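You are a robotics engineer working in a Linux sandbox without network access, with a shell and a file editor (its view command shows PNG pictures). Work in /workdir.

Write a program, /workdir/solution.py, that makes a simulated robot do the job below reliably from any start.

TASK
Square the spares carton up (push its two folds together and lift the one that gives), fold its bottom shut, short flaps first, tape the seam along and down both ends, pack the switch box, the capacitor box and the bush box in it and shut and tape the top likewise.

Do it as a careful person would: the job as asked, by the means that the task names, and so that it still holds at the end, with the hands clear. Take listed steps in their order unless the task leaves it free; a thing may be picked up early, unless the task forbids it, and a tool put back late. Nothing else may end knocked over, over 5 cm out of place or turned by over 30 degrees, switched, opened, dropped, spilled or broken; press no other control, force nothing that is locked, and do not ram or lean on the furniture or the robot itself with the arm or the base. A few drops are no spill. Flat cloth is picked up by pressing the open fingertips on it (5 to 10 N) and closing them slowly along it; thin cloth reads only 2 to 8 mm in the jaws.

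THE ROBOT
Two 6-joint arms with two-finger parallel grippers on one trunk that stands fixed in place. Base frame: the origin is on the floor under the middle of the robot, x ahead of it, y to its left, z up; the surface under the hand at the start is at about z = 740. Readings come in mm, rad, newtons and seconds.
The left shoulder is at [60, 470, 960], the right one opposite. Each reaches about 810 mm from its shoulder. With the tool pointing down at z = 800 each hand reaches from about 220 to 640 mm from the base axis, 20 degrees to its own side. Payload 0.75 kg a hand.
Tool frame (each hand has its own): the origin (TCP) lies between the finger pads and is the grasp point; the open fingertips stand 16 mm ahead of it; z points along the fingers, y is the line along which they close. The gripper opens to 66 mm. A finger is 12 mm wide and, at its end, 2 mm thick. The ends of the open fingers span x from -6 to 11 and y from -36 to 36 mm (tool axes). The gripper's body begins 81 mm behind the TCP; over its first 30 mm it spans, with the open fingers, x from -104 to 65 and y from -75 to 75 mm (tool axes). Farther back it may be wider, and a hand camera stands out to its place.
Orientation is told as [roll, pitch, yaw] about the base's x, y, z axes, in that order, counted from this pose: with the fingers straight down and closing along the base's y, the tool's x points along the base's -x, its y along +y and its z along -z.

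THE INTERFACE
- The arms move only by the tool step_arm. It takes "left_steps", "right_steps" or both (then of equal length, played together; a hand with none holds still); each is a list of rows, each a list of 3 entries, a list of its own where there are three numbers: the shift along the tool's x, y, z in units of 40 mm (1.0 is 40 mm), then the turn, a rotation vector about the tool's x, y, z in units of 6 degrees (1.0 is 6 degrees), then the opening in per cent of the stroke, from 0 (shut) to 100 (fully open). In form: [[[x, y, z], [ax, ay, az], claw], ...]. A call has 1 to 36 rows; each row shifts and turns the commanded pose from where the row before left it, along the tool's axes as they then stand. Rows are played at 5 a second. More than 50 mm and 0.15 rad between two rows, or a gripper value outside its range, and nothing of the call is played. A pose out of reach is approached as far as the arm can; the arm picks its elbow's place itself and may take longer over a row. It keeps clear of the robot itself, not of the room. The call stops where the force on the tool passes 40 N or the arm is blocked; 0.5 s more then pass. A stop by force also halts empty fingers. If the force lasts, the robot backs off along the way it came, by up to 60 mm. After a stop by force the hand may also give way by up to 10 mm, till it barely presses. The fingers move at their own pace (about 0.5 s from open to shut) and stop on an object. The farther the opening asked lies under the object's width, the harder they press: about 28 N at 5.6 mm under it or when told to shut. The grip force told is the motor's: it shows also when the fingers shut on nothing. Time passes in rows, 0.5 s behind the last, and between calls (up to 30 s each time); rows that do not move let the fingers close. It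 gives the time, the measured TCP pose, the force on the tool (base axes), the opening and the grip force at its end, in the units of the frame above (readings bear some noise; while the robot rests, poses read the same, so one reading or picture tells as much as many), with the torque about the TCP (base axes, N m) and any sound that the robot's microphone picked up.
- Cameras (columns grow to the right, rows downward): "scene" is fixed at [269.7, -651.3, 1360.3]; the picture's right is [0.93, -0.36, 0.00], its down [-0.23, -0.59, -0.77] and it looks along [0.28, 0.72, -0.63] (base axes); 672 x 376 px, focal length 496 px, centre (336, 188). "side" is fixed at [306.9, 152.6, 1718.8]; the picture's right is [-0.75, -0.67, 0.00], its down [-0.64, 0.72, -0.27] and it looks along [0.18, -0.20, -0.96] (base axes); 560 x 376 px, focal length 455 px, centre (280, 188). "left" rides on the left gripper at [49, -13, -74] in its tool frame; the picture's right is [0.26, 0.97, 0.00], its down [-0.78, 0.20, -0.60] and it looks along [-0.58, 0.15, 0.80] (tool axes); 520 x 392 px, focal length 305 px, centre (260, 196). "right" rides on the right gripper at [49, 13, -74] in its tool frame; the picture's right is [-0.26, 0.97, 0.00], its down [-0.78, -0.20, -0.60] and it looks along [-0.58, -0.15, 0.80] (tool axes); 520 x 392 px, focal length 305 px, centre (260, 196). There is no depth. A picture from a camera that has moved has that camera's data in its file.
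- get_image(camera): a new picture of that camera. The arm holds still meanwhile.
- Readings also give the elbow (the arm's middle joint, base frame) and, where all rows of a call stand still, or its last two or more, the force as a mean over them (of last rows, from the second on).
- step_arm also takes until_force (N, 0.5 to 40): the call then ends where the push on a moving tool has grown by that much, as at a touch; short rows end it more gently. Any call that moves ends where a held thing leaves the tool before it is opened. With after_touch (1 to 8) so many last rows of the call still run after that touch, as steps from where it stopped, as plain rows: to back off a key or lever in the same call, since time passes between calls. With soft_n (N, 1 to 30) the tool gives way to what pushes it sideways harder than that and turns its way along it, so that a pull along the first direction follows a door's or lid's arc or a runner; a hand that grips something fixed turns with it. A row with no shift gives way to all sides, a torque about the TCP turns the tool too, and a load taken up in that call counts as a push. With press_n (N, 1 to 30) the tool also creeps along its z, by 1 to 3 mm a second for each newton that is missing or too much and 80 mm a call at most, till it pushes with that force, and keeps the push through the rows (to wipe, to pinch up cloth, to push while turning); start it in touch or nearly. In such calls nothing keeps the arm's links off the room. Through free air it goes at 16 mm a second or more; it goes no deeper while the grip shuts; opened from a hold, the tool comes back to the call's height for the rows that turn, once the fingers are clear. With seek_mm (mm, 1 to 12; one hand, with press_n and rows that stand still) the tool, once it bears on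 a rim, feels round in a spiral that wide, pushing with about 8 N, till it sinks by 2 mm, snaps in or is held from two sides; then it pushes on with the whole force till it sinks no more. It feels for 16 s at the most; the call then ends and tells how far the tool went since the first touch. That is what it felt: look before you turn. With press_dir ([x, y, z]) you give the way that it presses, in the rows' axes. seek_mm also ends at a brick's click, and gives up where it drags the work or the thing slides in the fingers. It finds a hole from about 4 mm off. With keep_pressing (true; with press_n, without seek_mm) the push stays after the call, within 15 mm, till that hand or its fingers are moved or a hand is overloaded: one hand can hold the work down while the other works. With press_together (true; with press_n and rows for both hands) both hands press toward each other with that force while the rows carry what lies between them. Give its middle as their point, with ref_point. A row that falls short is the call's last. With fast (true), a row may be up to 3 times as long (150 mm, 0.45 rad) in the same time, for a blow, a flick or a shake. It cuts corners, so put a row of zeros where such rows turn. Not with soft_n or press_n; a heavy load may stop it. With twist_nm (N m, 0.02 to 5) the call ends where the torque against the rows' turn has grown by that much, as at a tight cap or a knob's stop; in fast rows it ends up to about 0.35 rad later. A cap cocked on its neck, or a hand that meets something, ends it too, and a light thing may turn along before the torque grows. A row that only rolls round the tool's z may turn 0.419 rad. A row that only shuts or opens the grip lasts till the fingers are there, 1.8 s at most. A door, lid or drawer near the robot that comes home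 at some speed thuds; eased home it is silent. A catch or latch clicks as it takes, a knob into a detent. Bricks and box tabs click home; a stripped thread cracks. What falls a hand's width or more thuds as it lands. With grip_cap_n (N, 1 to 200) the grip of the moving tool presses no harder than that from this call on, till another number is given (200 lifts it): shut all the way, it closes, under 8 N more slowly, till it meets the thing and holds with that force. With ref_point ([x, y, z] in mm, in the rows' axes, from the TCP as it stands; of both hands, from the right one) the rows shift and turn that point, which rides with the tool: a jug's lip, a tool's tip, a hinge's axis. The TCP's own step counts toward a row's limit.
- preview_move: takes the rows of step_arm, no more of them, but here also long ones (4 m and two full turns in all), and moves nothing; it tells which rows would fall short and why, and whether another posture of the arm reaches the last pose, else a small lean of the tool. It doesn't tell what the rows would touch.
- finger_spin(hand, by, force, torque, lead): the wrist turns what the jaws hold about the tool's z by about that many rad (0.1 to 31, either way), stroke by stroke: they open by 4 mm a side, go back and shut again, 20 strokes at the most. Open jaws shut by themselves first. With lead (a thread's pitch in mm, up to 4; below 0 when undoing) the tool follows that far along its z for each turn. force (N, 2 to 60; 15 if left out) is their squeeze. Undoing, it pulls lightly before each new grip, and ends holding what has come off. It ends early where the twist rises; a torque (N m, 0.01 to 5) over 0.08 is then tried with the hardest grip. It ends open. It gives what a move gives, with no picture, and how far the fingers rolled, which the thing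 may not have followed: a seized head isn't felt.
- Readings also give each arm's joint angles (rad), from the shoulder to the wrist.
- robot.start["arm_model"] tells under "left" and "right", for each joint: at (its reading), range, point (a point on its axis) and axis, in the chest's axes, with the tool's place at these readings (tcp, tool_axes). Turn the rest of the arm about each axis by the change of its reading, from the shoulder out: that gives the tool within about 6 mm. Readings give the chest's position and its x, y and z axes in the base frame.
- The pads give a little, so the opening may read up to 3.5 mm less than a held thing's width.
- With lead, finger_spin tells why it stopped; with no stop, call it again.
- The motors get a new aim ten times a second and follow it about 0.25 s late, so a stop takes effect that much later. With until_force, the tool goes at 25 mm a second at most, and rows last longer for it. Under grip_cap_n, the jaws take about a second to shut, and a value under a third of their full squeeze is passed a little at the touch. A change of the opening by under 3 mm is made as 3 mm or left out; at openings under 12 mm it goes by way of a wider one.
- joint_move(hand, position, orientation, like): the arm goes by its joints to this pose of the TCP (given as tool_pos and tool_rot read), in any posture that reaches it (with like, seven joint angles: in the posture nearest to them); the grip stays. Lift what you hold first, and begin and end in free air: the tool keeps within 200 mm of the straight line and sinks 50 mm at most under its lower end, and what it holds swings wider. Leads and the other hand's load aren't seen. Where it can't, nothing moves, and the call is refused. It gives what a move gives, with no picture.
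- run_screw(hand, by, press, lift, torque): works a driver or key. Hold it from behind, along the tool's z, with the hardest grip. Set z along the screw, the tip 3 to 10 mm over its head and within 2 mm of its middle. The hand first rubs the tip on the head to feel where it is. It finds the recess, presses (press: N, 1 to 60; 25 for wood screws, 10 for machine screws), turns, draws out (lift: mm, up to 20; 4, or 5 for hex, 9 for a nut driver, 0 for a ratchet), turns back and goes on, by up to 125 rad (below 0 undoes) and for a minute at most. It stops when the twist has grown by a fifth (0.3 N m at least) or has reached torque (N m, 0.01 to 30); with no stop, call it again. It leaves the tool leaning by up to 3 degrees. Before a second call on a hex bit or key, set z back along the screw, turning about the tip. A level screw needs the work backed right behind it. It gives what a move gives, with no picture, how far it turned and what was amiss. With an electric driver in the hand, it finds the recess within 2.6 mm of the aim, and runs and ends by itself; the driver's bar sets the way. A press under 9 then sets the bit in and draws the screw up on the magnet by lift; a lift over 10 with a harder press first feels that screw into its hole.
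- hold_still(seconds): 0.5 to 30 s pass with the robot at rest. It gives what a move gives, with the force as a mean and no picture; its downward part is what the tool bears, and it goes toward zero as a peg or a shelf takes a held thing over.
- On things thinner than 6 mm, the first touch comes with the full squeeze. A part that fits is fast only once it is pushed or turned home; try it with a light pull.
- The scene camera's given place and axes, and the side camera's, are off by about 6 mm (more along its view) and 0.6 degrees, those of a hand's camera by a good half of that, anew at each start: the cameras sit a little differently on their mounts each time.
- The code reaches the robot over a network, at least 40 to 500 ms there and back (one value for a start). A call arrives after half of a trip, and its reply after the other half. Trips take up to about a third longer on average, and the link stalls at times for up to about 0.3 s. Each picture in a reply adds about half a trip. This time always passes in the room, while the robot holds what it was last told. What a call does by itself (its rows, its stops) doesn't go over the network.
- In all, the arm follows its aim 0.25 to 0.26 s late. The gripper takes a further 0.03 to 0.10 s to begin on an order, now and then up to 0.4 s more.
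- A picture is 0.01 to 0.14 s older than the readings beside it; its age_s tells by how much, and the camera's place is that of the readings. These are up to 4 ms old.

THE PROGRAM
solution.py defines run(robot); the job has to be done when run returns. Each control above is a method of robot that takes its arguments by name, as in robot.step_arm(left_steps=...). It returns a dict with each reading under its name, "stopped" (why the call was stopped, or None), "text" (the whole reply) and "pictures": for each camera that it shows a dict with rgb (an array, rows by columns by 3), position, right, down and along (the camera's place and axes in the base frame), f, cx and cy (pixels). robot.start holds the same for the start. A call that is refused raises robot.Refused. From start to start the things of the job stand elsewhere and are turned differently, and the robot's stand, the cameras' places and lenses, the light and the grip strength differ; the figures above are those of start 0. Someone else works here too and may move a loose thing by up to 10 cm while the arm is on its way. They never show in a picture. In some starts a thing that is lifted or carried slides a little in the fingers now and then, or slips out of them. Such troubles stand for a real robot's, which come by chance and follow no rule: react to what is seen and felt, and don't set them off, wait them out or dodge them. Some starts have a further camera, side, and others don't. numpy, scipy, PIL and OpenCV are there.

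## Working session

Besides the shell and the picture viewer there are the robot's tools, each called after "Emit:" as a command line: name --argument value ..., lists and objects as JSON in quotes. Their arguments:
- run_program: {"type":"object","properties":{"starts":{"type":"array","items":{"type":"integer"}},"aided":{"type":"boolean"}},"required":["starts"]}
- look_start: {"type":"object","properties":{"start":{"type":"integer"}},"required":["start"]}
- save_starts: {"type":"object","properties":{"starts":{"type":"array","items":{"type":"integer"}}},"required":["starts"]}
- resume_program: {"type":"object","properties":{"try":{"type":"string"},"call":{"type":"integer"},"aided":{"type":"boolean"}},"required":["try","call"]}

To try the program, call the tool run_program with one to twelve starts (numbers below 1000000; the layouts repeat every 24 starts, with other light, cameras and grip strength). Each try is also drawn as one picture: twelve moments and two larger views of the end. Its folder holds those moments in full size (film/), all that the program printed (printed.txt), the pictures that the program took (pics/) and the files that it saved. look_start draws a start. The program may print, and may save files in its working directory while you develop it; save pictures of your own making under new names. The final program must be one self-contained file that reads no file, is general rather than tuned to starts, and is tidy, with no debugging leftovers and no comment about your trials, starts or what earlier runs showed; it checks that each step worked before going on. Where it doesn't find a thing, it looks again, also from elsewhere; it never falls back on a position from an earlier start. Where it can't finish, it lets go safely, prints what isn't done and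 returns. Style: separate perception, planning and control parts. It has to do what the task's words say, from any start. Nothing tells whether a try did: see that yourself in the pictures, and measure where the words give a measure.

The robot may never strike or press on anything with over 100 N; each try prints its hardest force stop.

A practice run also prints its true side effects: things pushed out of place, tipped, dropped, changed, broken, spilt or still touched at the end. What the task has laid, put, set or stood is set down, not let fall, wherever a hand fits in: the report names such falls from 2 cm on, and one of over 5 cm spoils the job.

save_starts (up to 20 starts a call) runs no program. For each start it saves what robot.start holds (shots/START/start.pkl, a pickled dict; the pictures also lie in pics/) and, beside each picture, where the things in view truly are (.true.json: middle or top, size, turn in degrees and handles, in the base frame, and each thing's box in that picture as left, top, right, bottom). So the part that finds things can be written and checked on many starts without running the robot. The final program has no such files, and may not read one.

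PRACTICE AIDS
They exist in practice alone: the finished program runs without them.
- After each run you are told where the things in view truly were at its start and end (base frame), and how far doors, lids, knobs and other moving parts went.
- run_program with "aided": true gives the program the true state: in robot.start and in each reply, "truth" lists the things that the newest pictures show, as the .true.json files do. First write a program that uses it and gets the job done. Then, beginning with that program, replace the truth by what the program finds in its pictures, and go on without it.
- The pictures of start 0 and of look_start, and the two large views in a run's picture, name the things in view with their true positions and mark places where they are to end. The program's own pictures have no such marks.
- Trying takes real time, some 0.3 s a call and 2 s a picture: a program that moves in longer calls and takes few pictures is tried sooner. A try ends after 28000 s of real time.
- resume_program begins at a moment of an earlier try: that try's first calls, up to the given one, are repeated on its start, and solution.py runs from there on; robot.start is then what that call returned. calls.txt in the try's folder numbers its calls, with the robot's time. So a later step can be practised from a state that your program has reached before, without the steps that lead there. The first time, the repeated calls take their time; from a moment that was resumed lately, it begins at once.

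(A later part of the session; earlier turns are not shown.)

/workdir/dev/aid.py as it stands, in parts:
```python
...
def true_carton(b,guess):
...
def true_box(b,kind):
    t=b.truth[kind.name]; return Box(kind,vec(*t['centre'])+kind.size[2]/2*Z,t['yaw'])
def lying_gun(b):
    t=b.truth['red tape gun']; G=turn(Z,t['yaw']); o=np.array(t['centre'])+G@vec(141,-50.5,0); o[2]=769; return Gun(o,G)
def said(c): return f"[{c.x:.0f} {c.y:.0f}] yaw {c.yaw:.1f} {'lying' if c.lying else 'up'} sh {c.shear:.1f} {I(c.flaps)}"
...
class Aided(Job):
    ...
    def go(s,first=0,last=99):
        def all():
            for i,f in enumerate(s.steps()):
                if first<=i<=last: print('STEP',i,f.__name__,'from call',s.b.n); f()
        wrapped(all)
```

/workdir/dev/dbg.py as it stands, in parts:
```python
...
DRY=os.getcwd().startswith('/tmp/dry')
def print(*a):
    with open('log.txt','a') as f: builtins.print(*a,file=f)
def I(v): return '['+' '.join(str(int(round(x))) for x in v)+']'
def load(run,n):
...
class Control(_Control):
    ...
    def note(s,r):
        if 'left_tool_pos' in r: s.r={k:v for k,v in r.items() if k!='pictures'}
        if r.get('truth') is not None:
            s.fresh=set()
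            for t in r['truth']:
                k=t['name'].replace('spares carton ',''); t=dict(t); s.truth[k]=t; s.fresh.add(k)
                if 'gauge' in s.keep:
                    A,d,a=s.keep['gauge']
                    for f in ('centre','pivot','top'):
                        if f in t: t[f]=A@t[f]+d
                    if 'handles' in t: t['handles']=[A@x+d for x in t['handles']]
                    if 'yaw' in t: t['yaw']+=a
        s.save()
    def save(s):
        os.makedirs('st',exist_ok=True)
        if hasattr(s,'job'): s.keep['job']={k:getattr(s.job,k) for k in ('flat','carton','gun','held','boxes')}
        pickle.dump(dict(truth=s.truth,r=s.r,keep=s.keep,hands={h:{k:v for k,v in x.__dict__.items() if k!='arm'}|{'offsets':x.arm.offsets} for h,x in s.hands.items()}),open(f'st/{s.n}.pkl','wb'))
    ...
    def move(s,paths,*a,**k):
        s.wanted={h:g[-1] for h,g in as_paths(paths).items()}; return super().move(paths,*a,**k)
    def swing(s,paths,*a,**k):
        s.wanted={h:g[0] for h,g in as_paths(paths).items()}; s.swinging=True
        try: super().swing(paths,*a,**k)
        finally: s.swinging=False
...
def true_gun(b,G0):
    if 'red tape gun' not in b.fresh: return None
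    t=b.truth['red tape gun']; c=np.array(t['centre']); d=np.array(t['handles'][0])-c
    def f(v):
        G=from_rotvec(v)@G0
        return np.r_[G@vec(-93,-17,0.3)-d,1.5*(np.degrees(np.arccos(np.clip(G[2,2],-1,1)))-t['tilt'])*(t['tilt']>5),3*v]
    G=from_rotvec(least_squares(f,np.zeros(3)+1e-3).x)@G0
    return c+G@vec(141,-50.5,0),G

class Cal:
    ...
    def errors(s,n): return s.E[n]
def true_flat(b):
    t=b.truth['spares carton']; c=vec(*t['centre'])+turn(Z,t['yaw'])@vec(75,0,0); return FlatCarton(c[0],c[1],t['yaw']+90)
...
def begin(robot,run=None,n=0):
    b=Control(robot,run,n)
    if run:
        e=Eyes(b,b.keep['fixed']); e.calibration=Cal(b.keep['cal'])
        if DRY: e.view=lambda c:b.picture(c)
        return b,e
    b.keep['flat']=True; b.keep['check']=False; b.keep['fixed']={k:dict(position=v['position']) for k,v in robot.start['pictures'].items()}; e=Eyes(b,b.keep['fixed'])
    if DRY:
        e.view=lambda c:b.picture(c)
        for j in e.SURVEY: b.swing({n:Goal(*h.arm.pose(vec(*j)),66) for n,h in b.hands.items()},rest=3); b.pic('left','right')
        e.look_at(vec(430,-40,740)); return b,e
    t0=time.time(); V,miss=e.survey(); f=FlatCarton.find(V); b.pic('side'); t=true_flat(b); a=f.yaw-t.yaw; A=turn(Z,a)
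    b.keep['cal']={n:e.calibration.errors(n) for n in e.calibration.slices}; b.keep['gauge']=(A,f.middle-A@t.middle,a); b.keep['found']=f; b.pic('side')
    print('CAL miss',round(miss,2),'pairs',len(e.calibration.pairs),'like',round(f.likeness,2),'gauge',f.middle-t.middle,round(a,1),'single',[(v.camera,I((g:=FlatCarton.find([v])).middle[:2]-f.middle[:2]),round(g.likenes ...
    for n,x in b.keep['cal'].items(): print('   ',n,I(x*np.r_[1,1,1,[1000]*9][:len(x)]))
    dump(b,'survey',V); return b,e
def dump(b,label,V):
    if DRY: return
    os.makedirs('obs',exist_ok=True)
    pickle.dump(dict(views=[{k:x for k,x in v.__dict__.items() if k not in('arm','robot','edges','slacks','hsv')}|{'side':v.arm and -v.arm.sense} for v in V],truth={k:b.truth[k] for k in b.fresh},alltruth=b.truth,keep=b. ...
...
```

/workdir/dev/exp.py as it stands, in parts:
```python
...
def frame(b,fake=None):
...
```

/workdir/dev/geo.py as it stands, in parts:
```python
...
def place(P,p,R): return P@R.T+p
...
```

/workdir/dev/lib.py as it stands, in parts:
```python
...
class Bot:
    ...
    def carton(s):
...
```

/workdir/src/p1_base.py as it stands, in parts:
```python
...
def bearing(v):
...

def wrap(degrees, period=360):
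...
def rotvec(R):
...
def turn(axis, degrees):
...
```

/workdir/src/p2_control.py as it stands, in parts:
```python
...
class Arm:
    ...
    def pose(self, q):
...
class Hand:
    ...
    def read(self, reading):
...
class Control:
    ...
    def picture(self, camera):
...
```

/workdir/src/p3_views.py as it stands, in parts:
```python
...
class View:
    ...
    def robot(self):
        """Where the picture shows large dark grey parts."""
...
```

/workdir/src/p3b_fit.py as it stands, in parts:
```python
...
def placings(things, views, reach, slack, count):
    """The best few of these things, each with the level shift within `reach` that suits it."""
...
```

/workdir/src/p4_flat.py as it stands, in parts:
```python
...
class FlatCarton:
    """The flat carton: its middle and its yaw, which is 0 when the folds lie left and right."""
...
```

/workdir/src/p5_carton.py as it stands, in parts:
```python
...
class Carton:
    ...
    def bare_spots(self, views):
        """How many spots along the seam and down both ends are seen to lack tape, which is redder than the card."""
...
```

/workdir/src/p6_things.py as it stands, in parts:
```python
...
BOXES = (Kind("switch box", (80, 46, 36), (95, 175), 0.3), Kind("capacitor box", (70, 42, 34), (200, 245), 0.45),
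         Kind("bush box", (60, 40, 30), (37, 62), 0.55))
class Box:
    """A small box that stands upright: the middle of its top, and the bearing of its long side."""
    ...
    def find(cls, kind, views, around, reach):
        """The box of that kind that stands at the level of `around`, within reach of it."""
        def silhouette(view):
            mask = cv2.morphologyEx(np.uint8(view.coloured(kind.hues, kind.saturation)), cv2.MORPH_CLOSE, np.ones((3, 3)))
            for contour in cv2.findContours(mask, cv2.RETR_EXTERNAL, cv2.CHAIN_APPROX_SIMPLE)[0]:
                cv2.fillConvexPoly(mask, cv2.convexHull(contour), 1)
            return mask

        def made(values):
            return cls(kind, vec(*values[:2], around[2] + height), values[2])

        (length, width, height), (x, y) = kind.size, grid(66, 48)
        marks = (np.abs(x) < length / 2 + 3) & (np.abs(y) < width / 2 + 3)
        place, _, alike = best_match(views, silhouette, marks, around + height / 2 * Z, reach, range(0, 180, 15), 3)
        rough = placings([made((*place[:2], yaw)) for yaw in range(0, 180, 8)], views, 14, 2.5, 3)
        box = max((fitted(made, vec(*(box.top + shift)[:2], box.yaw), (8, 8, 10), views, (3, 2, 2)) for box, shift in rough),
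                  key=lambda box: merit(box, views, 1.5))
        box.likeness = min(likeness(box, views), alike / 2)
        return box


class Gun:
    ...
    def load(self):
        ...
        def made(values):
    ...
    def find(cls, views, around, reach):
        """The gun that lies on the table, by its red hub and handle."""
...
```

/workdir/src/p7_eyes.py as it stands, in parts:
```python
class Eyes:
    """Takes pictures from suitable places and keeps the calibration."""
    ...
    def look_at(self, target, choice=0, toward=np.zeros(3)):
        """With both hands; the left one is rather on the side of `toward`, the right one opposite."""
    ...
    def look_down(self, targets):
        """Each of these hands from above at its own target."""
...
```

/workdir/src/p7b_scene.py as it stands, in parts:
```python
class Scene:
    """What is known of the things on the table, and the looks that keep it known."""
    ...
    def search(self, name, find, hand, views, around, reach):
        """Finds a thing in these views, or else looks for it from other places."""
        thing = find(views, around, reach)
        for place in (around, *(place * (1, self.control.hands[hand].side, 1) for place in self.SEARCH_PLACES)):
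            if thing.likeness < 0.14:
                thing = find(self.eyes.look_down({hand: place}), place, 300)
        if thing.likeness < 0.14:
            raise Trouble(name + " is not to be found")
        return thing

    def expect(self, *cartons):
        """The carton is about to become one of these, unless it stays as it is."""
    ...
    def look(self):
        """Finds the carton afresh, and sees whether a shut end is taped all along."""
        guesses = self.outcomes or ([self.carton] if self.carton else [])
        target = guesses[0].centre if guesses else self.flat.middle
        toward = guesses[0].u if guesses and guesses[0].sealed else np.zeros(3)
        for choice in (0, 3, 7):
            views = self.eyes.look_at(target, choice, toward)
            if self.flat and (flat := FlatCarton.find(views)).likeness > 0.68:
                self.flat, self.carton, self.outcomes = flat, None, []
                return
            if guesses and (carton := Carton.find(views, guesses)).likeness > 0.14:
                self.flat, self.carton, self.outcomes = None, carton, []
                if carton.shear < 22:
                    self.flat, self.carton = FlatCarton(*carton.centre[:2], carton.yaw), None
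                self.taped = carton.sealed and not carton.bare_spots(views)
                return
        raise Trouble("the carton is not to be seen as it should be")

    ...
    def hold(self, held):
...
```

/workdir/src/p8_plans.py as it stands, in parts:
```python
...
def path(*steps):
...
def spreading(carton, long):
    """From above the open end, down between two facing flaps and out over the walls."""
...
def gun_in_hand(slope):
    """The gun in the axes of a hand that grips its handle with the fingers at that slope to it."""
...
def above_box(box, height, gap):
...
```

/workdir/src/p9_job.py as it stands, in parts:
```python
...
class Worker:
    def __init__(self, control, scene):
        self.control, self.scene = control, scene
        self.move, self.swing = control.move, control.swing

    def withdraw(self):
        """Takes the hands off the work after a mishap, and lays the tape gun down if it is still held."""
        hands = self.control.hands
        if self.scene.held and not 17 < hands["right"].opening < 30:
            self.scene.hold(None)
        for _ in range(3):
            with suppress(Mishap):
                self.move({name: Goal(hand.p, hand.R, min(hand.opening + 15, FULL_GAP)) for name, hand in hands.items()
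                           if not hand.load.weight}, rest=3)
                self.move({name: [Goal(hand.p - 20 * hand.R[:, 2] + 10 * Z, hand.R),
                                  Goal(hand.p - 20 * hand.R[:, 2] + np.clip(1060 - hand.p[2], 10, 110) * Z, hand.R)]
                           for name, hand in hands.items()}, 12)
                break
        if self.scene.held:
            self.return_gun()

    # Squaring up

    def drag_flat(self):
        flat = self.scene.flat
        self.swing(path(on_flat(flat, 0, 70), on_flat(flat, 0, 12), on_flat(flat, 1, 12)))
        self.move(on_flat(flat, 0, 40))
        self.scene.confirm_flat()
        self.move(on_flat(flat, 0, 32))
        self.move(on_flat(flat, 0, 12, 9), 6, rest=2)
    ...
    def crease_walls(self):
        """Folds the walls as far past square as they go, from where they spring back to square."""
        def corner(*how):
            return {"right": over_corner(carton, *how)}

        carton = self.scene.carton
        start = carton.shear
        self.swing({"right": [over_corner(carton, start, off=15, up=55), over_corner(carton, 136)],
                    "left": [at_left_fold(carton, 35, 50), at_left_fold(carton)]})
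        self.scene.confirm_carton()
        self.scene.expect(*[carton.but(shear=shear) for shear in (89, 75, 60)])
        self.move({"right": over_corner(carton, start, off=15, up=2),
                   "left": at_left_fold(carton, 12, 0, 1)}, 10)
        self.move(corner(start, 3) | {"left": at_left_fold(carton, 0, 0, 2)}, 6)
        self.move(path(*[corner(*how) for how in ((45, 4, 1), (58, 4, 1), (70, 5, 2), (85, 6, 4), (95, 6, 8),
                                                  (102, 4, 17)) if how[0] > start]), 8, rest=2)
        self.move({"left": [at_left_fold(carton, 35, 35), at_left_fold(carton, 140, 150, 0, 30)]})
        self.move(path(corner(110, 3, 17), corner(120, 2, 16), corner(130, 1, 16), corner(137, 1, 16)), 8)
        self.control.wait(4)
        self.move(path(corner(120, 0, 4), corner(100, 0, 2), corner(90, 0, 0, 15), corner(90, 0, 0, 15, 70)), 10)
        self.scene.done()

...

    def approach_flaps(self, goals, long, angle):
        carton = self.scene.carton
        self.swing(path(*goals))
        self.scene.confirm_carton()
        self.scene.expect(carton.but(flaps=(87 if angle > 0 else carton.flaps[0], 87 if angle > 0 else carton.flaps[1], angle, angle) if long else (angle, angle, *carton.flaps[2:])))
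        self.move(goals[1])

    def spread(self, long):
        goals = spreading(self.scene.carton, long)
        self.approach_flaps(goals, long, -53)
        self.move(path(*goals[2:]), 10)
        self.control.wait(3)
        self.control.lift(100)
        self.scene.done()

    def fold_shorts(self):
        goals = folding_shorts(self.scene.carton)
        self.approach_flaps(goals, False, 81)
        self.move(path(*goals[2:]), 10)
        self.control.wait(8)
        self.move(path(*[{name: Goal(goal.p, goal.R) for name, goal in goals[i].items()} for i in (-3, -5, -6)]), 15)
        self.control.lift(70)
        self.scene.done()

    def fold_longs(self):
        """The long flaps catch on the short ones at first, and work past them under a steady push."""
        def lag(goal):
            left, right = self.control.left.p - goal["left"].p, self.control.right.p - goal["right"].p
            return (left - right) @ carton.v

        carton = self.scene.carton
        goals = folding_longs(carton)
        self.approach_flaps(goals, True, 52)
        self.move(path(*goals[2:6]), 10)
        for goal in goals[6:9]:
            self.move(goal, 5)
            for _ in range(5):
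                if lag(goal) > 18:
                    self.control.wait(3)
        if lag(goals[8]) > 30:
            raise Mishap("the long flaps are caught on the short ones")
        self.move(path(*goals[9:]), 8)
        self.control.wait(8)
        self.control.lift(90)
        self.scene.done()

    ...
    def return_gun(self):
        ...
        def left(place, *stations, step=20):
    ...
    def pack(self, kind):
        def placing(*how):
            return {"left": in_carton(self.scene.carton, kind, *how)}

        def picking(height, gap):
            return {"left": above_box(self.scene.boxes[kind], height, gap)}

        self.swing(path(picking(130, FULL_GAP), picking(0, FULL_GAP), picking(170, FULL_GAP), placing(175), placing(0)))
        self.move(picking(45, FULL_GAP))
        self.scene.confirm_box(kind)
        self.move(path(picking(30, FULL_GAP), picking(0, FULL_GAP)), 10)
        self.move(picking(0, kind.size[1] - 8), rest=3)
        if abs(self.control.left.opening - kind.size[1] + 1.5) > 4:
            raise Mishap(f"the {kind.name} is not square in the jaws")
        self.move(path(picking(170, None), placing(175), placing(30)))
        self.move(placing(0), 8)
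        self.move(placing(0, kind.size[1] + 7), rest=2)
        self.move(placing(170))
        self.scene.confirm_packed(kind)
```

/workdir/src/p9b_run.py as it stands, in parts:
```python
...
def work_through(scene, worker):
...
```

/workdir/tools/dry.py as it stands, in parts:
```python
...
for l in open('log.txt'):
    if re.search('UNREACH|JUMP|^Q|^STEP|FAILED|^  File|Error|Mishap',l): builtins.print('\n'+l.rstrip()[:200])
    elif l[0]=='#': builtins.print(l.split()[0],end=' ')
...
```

```bash
cd /workdir; python3 - <<'E'
s=open('src/p9_job.py').read()
def rep(a,b):
    global s
    assert s.count(a)==1,(s.count(a),a)
    s=s.replace(a,b)
a=s.index("    def approach_flaps"); b=s.index("        self.move(goals[1])")
s=s[:a]+'''    def approach_flaps(self, goals, flaps):
        self.swing(path(*goals))
        self.scene.confirm_carton()
        self.scene.expect(self.scene.carton.but(flaps=flaps))
'''+s[b:]
rep('''        goals = spreading(self.scene.carton, long)
        self.approach_flaps(goals, long, -53)
''','''        carton = self.scene.carton
        goals = spreading(carton, long)
        self.approach_flaps(goals, (*carton.flaps[:2], -53, -53) if long else (-53, -53, *carton.flaps[2:]))
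''')
rep("self.approach_flaps(goals, False, 81)","self.approach_flaps(goals, (81, 81, *self.scene.carton.flaps[2:]))")
rep("self.approach_flaps(goals, True, 52)","self.approach_flaps(goals, (87, 87, 52, 52))")
a=s.index("    def withdraw"); b=s.index("    # Squaring up")
s=s[:a]+'''    def withdraw(self):
        """Takes the hands off the work after a mishap, and sets down what they still carry."""
        hands = self.control.hands
        if not 17 < hands["right"].opening < 30:
            self.scene.hold(None)
        if self.carried and abs(hands["left"].opening - self.carried.size[1] + 1.5) > 4:
            self.carry(None)
        for _ in range(3):
            with suppress(Mishap):
                self.move({name: Goal(hand.p, hand.R, hand.gap if hand.load.weight else min(hand.opening + 12, FULL_GAP))
                           for name, hand in hands.items()}, rest=3)
                self.move({name: [Goal(hand.p - 15 * hand.R[:, 2] + 10 * Z, hand.R),
                                  Goal(hand.p - 15 * hand.R[:, 2] + np.clip(960 - hand.p[2], 70, 170) * Z, hand.R)]
                           for name, hand in hands.items() if hand.p[2] < 1020} or {"left": hands["left"].goal}, 12)
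                break
        if self.scene.held:
            self.return_gun()
        if self.carried:
            self.return_box()

'''+s[b:]
rep("        self.move, self.swing = control.move, control.swing\n","        self.move, self.swing, self.carried = control.move, control.swing, None\n")
rep('''        self.move(path(picking(170, None), placing(175), placing(30)))
        self.move(placing(0), 8)
''','''        self.carry(kind)
        self.move(path(picking(170, None), placing(175), placing(30)))
        self.move(placing(0), 8)
        self.carry(None)
''')
s+='''
    def carry(self, kind):
        self.carried, self.control.left.load = kind, Load([(0, 0, 15, 42)], 0.8) if kind else Load()

    def return_box(self):
        def over(height, gap=None):
            return {"left": above_box(box, height, gap)}

        box = self.scene.boxes[self.carried]
        self.move(path(over(170), over(25)))
        self.move(over(0), 8)
        self.carry(None)
        self.move(over(0, FULL_GAP), rest=2)
        self.move(over(130))
'''
open('src/p9_job.py','w').write(s)
s=open('src/p7b_scene.py').read()
rep("self.taped = carton.sealed and not carton.bare_spots(views)","self.taped = carton.sealed and (self.taped or not carton.bare_spots(views))")
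open('src/p7b_scene.py','w').write(s)
s=open('src/p6_things.py').read()
rep('''            return cls(kind, vec(*values[:2], around[2] + height), values[2])
''','''            return cls(kind, values[:3], values[3])
''')
rep('''placings([made((*place[:2], yaw)) for yaw''','''placings([cls(kind, place + height / 2 * Z, yaw) for yaw''')
rep('''vec(*(box.top + shift)[:2], box.yaw), (8, 8, 10), views, (3, 2, 2))''','''np.r_[box.top + shift, box.yaw], (8, 8, 1.5, 10), views, (3, 2, 2))''')
open('src/p6_things.py','w').write(s)
s=open('dev/dbg.py').read()
rep("for k in ('flat','carton','gun','held','boxes')}","for k in ('flat','carton','gun','held','boxes','outcomes','packed','taped') if hasattr(s.job,k)}")
rep('''def print(*a):
    with open('log.txt','a') as f: builtins.print(*a,file=f)''','''def print(*a):
    with open('log.txt','a') as f: builtins.print(*a,file=f)
cv2.setNumThreads(1)''')
open('dev/dbg.py','w').write(s)
s=open('dev/aid.py').read()
s=s[:s.index("STATE=(")]
open('dev/aid.py','w').write(s)
E
cat > dev/job.py <<'E'
"""the real job with logging, dumps and resuming; the truth (if given) is only logged"""
from aid import *
import dbg,resource
class DEyes(Eyes):
    def view(s,camera):
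        if DRY: return s.control.picture(camera)
        v=Eyes.view(s,camera); s.F=getattr(s,'F',set())|s.control.fresh; return v
    def views(s,hands=('left','right')):
        s.F=set(); V=Eyes.views(s,hands); s.control.fresh=s.F
        fs=[f.function for f in __import__('inspect').stack()[1:6] if f.function not in('look_at','look_down','views','<genexpr>','<dictcomp>')]
        if s.calibration: dump(s.control,fs[0]+('_'+fs[1] if fs[0]=='confirm_carton' else ''),V)
        return V
class NB:
    def __init__(s,b): s.truth,s.fresh=b.truth,b.fresh
    def pic(s,*a): pass
class DScene(Scene):
    def survey(s):
        b=s.control
        if DRY:
            for j in s.eyes.SURVEY: b.swing({n:Goal(*h.arm.pose(vec(*j)),66) for n,h in b.hands.items()},rest=3)
            s.eyes.look_down({"left": vec(450, 270, TABLE), "right": vec(450, -350, TABLE)}); s.eyes.look_at(vec(430,-40,740))
            s.flat=true_flat(b); s.gun=lying_gun(b); s.boxes={k:true_box(b,k) for k in BOXES}; return
        sv=s.eyes.survey
        def survey():
            m,sd=sv(); f=FlatCarton.find(m); b.keep['cal']={n:s.eyes.calibration.errors(n) for n in s.eyes.calibration.slices}
            if 'spares carton' in b.truth:
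                t=true_flat(b); a=f.yaw-t.yaw; A=turn(Z,a); b.keep['gauge']=(A,f.middle-A@t.middle,a); print('CAL gauge',f.middle-t.middle,round(a,1))
                b.note(dict(truth=list(b.truth.values())))
            dump(b,'survey',m+sd); s.eyes.calibration=Cal(b.keep['cal']); return m,sd
        s.eyes.survey=survey; Scene.survey(s); del s.eyes.survey
        print('FLAT',I(s.flat.middle[:2]),round(s.flat.yaw,1),round(s.flat.likeness,2)); s.tell_gun(); [s.tell_box(k) for k in BOXES]; b.save()
    def tell_gun(s):
        g=s.gun; t='red tape gun' in s.control.truth and lying_gun(s.control)
        print('GUN',I(g.origin[:2]),round(bearing(g.frame[:,0]),1),round(g.likeness,2),*(['err',I((g.origin-t.origin)[:2])] if t else []))
    def tell_box(s,k,x=None):
        x=x or s.boxes[k]; t=k.name in s.control.truth and true_box(s.control,k)
        print('BOX',k.name,I(x.top),round(x.yaw),round(x.likeness,2),*(['err',I(x.top-t.top),round(wrap(x.yaw-t.yaw,180))] if t else []))
    def look(s):
        if DRY:
            if s.outcomes: s.carton,s.flat,s.outcomes=s.outcomes[0],None,[]; s.taped=s.carton.sealed
            elif s.flat: s.flat=FlatCarton(*FLAT_PLACE[:2],0)
            s.eyes.look_at(s.carton.centre if s.carton else s.flat.middle,0,s.carton.u if s.taped else 0*Z); return
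        Scene.look(s)
        if s.flat: print('SEE flat',I(s.flat.middle[:2]),round(s.flat.yaw,1),round(s.flat.likeness,2))
        else:
            c=s.carton; e=''
            try: t=true_carton(NB(s.control),c); e=f'err {I([c.x-t.x,c.y-t.y,c.yaw-t.yaw,c.shear-t.shear])} {I(np.subtract(c.flaps,t.flaps))}'
            except Exception: pass
            print('SEE',said(c),'closed'*c.closed,'TAPED'*s.taped,f'L{c.likeness:.2f}',e)
        s.control.save()
    def confirm_flat(s): DRY or Scene.confirm_flat(s)
    def confirm_carton(s): DRY or Scene.confirm_carton(s)
    def confirm_gun(s):
        try: DRY or Scene.confirm_gun(s)
        finally: s.tell_gun()
    def confirm_box(s,k):
        try: DRY or Scene.confirm_box(s,k)
        finally: s.tell_box(k)
    def confirm_packed(s,k):
        if DRY: s.packed.append(s.boxes.pop(k)); return
        Scene.confirm_packed(s,k); s.tell_box(k,s.packed[-1])
    def measure_grip(s):
        if DRY: return
        Scene.measure_grip(s); g=gun_in_hand(42); print('GRIP',I(g.frame.T@(s.held.origin-g.origin)),I(np.degrees(rotvec(g.frame.T@s.held.frame))),round(s.held.likeness,2))
class DWorker(Worker):
    def span(s):
        d=(372 if np.linalg.norm(s.control.right.push)<21.5 else 350) if DRY else Worker.span(s); print('span',round(d)); return d
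def setup(robot,run=None,n=0):
    b=Control(robot,run,n)
    if not run: b.keep['fixed']={k:dict(position=v['position']) for k,v in robot.start['pictures'].items() if k not in os.environ.get('NOCAM','')}
    e=DEyes(b,b.keep['fixed']); S=DScene(b,e); b.job=S; b.obstacles=S.obstacles; W=DWorker(b,S)
    if run:
        e.calibration=Cal(b.keep['cal']); S.__dict__.update(b.keep.get('job',{})); S.boxes={k:Box(k,x.top,x.yaw) for k in BOXES for kk,x in S.boxes.items() if kk.name==k.name}; S.hold(S.held)
    return b,S,W
class Enough(Exception): pass
def go(robot,run=None,n=0,until=None,first=None):
    b,S,W=setup(robot,run,n); ns=dbg.next_step
    def step(scene,worker):
        x=ns(scene,worker)
        if x:
            print('STEP',x[0],'from call',b.n,f"t{b.r['t']:.0f}")
            if until and until(x[0],S): raise Enough
        return x
    dbg.next_step=step
    try:
        if not run: S.survey()
        if first: first(b,S,W)
        work_through(S,W); print('DONE',f"t{b.r['t']:.0f}")
    except Enough: pass
    except Exception as e:
        print('FAILED',''.join(traceback.format_exception(e)[-6:]))
    print('CPU',round(time.process_time()),'MB',resource.getrusage(0).ru_maxrss//1024)
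E
cat > solution.py <<'E'
import sys; sys.path.insert(0,'/workdir/dev')
from job import *
def run(robot):
    go(robot)
E
sed -i 's/r\[h+._opening.\]=c\*0.66/r[h+"_opening"]=max(c*0.66,21 if h=="right" and c<1 and "tape" in "".join(f.function for f in __import__("inspect").stack()) else 0)+(6.5 if h=="left" and "pack" in [f.function for f in __import__("inspect").stack()] else 0)/' tools/dry.py
sed -i 's/Error|Mishap/Error|Mishap|cut short/' tools/dry.py
X='table:[89]$\|flap[23]$\|gun.table' N=70 tools/d.sh 6 0
```

```text
STEP draw the flat carton near from call 17 t38
STEP open the carton from call 28 t51
Q 32 l.cam|box:7
Q 33 l.cam|box:7
Q 34 l.cam|box:5
Q 35 l.cam|box:5
Q 36 l.cam|box:7
STEP square the carton from call 43 t83
STEP stand the carton up from call 56 t116
STEP fold the short flaps from call 69 t142
STEP fold the long flaps from call 80 t172
Q 87 l.cam|r.cam:19
STEP turn the carton for taping from call 94 t208
STEP tape the seam from call 104 t226
Q 112 l.finger|flap2:-1 l.finger|flap3:-1
Q 116 r.gun|wall1:1
Q 117 r.gun|wall1:1
Q 129 r.gun|wall0:-1 r.gun|flap0:-1
Q 130 r.gun|flap2:-1 r.gun|wall0:-1 r.gun|flap0:-1
STEP turn the carton to face the robot from call 144 t336
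STEP lay the carton over from call 154 t354
STEP stand the carton up from call 166 t379
STEP spread the long flaps from call 179 t405
STEP spread the short flaps from call 189 t429
STEP pack the switch box from call 199 t453
Q 205 l.cam|flap3:8 l.d405|flap2:9
Q 206 l.cam|flap3:8 l.d405|flap2:9
STEP pack the capacitor box from call 212 t482
Q 218 l.cam|flap3:2 l.d405|flap2:4 l.cam|wall3:7
Q 219 l.cam|flap3:2 l.d405|flap2:4 l.cam|wall3:7
STEP pack the bush box from call 225 t511
Q 231 l.d405|flap2:-1 l.cam|flap3:2 l.cam|wall3:6
Q 232 l.d405|flap2:-1 l.cam|flap3:2 l.cam|wall3:6
STEP fold the short flaps from call 238 t540
STEP fold the long flaps from call 249 t572
Q 256 l.cam|r.cam:18
STEP turn the carton for taping from call 263 t608
STEP tape the seam from call 273 t627
Q 281 l.finger|flap2:-1 l.finger|flap3:-1
Q 285 r.gun|wall1:2
Q 293 l.rail|r.gun:25
took 734
```

```bash
cd /workdir; cat solution.py; wc -l src/*.py dev/job.py
```

```text
import sys; sys.path.insert(0,'/workdir/dev')
from job import *
def run(robot):
    go(robot)
   83 src/p1_base.py
  363 src/p2_control.py
  199 src/p3_views.py
  111 src/p3b_fit.py
   31 src/p4_flat.py
  130 src/p5_carton.py
  126 src/p6_things.py
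   72 src/p7_eyes.py
  104 src/p7b_scene.py
  185 src/p8_plans.py
  340 src/p9_job.py
   82 src/p9b_run.py
   92 dev/job.py
 1918 total
```

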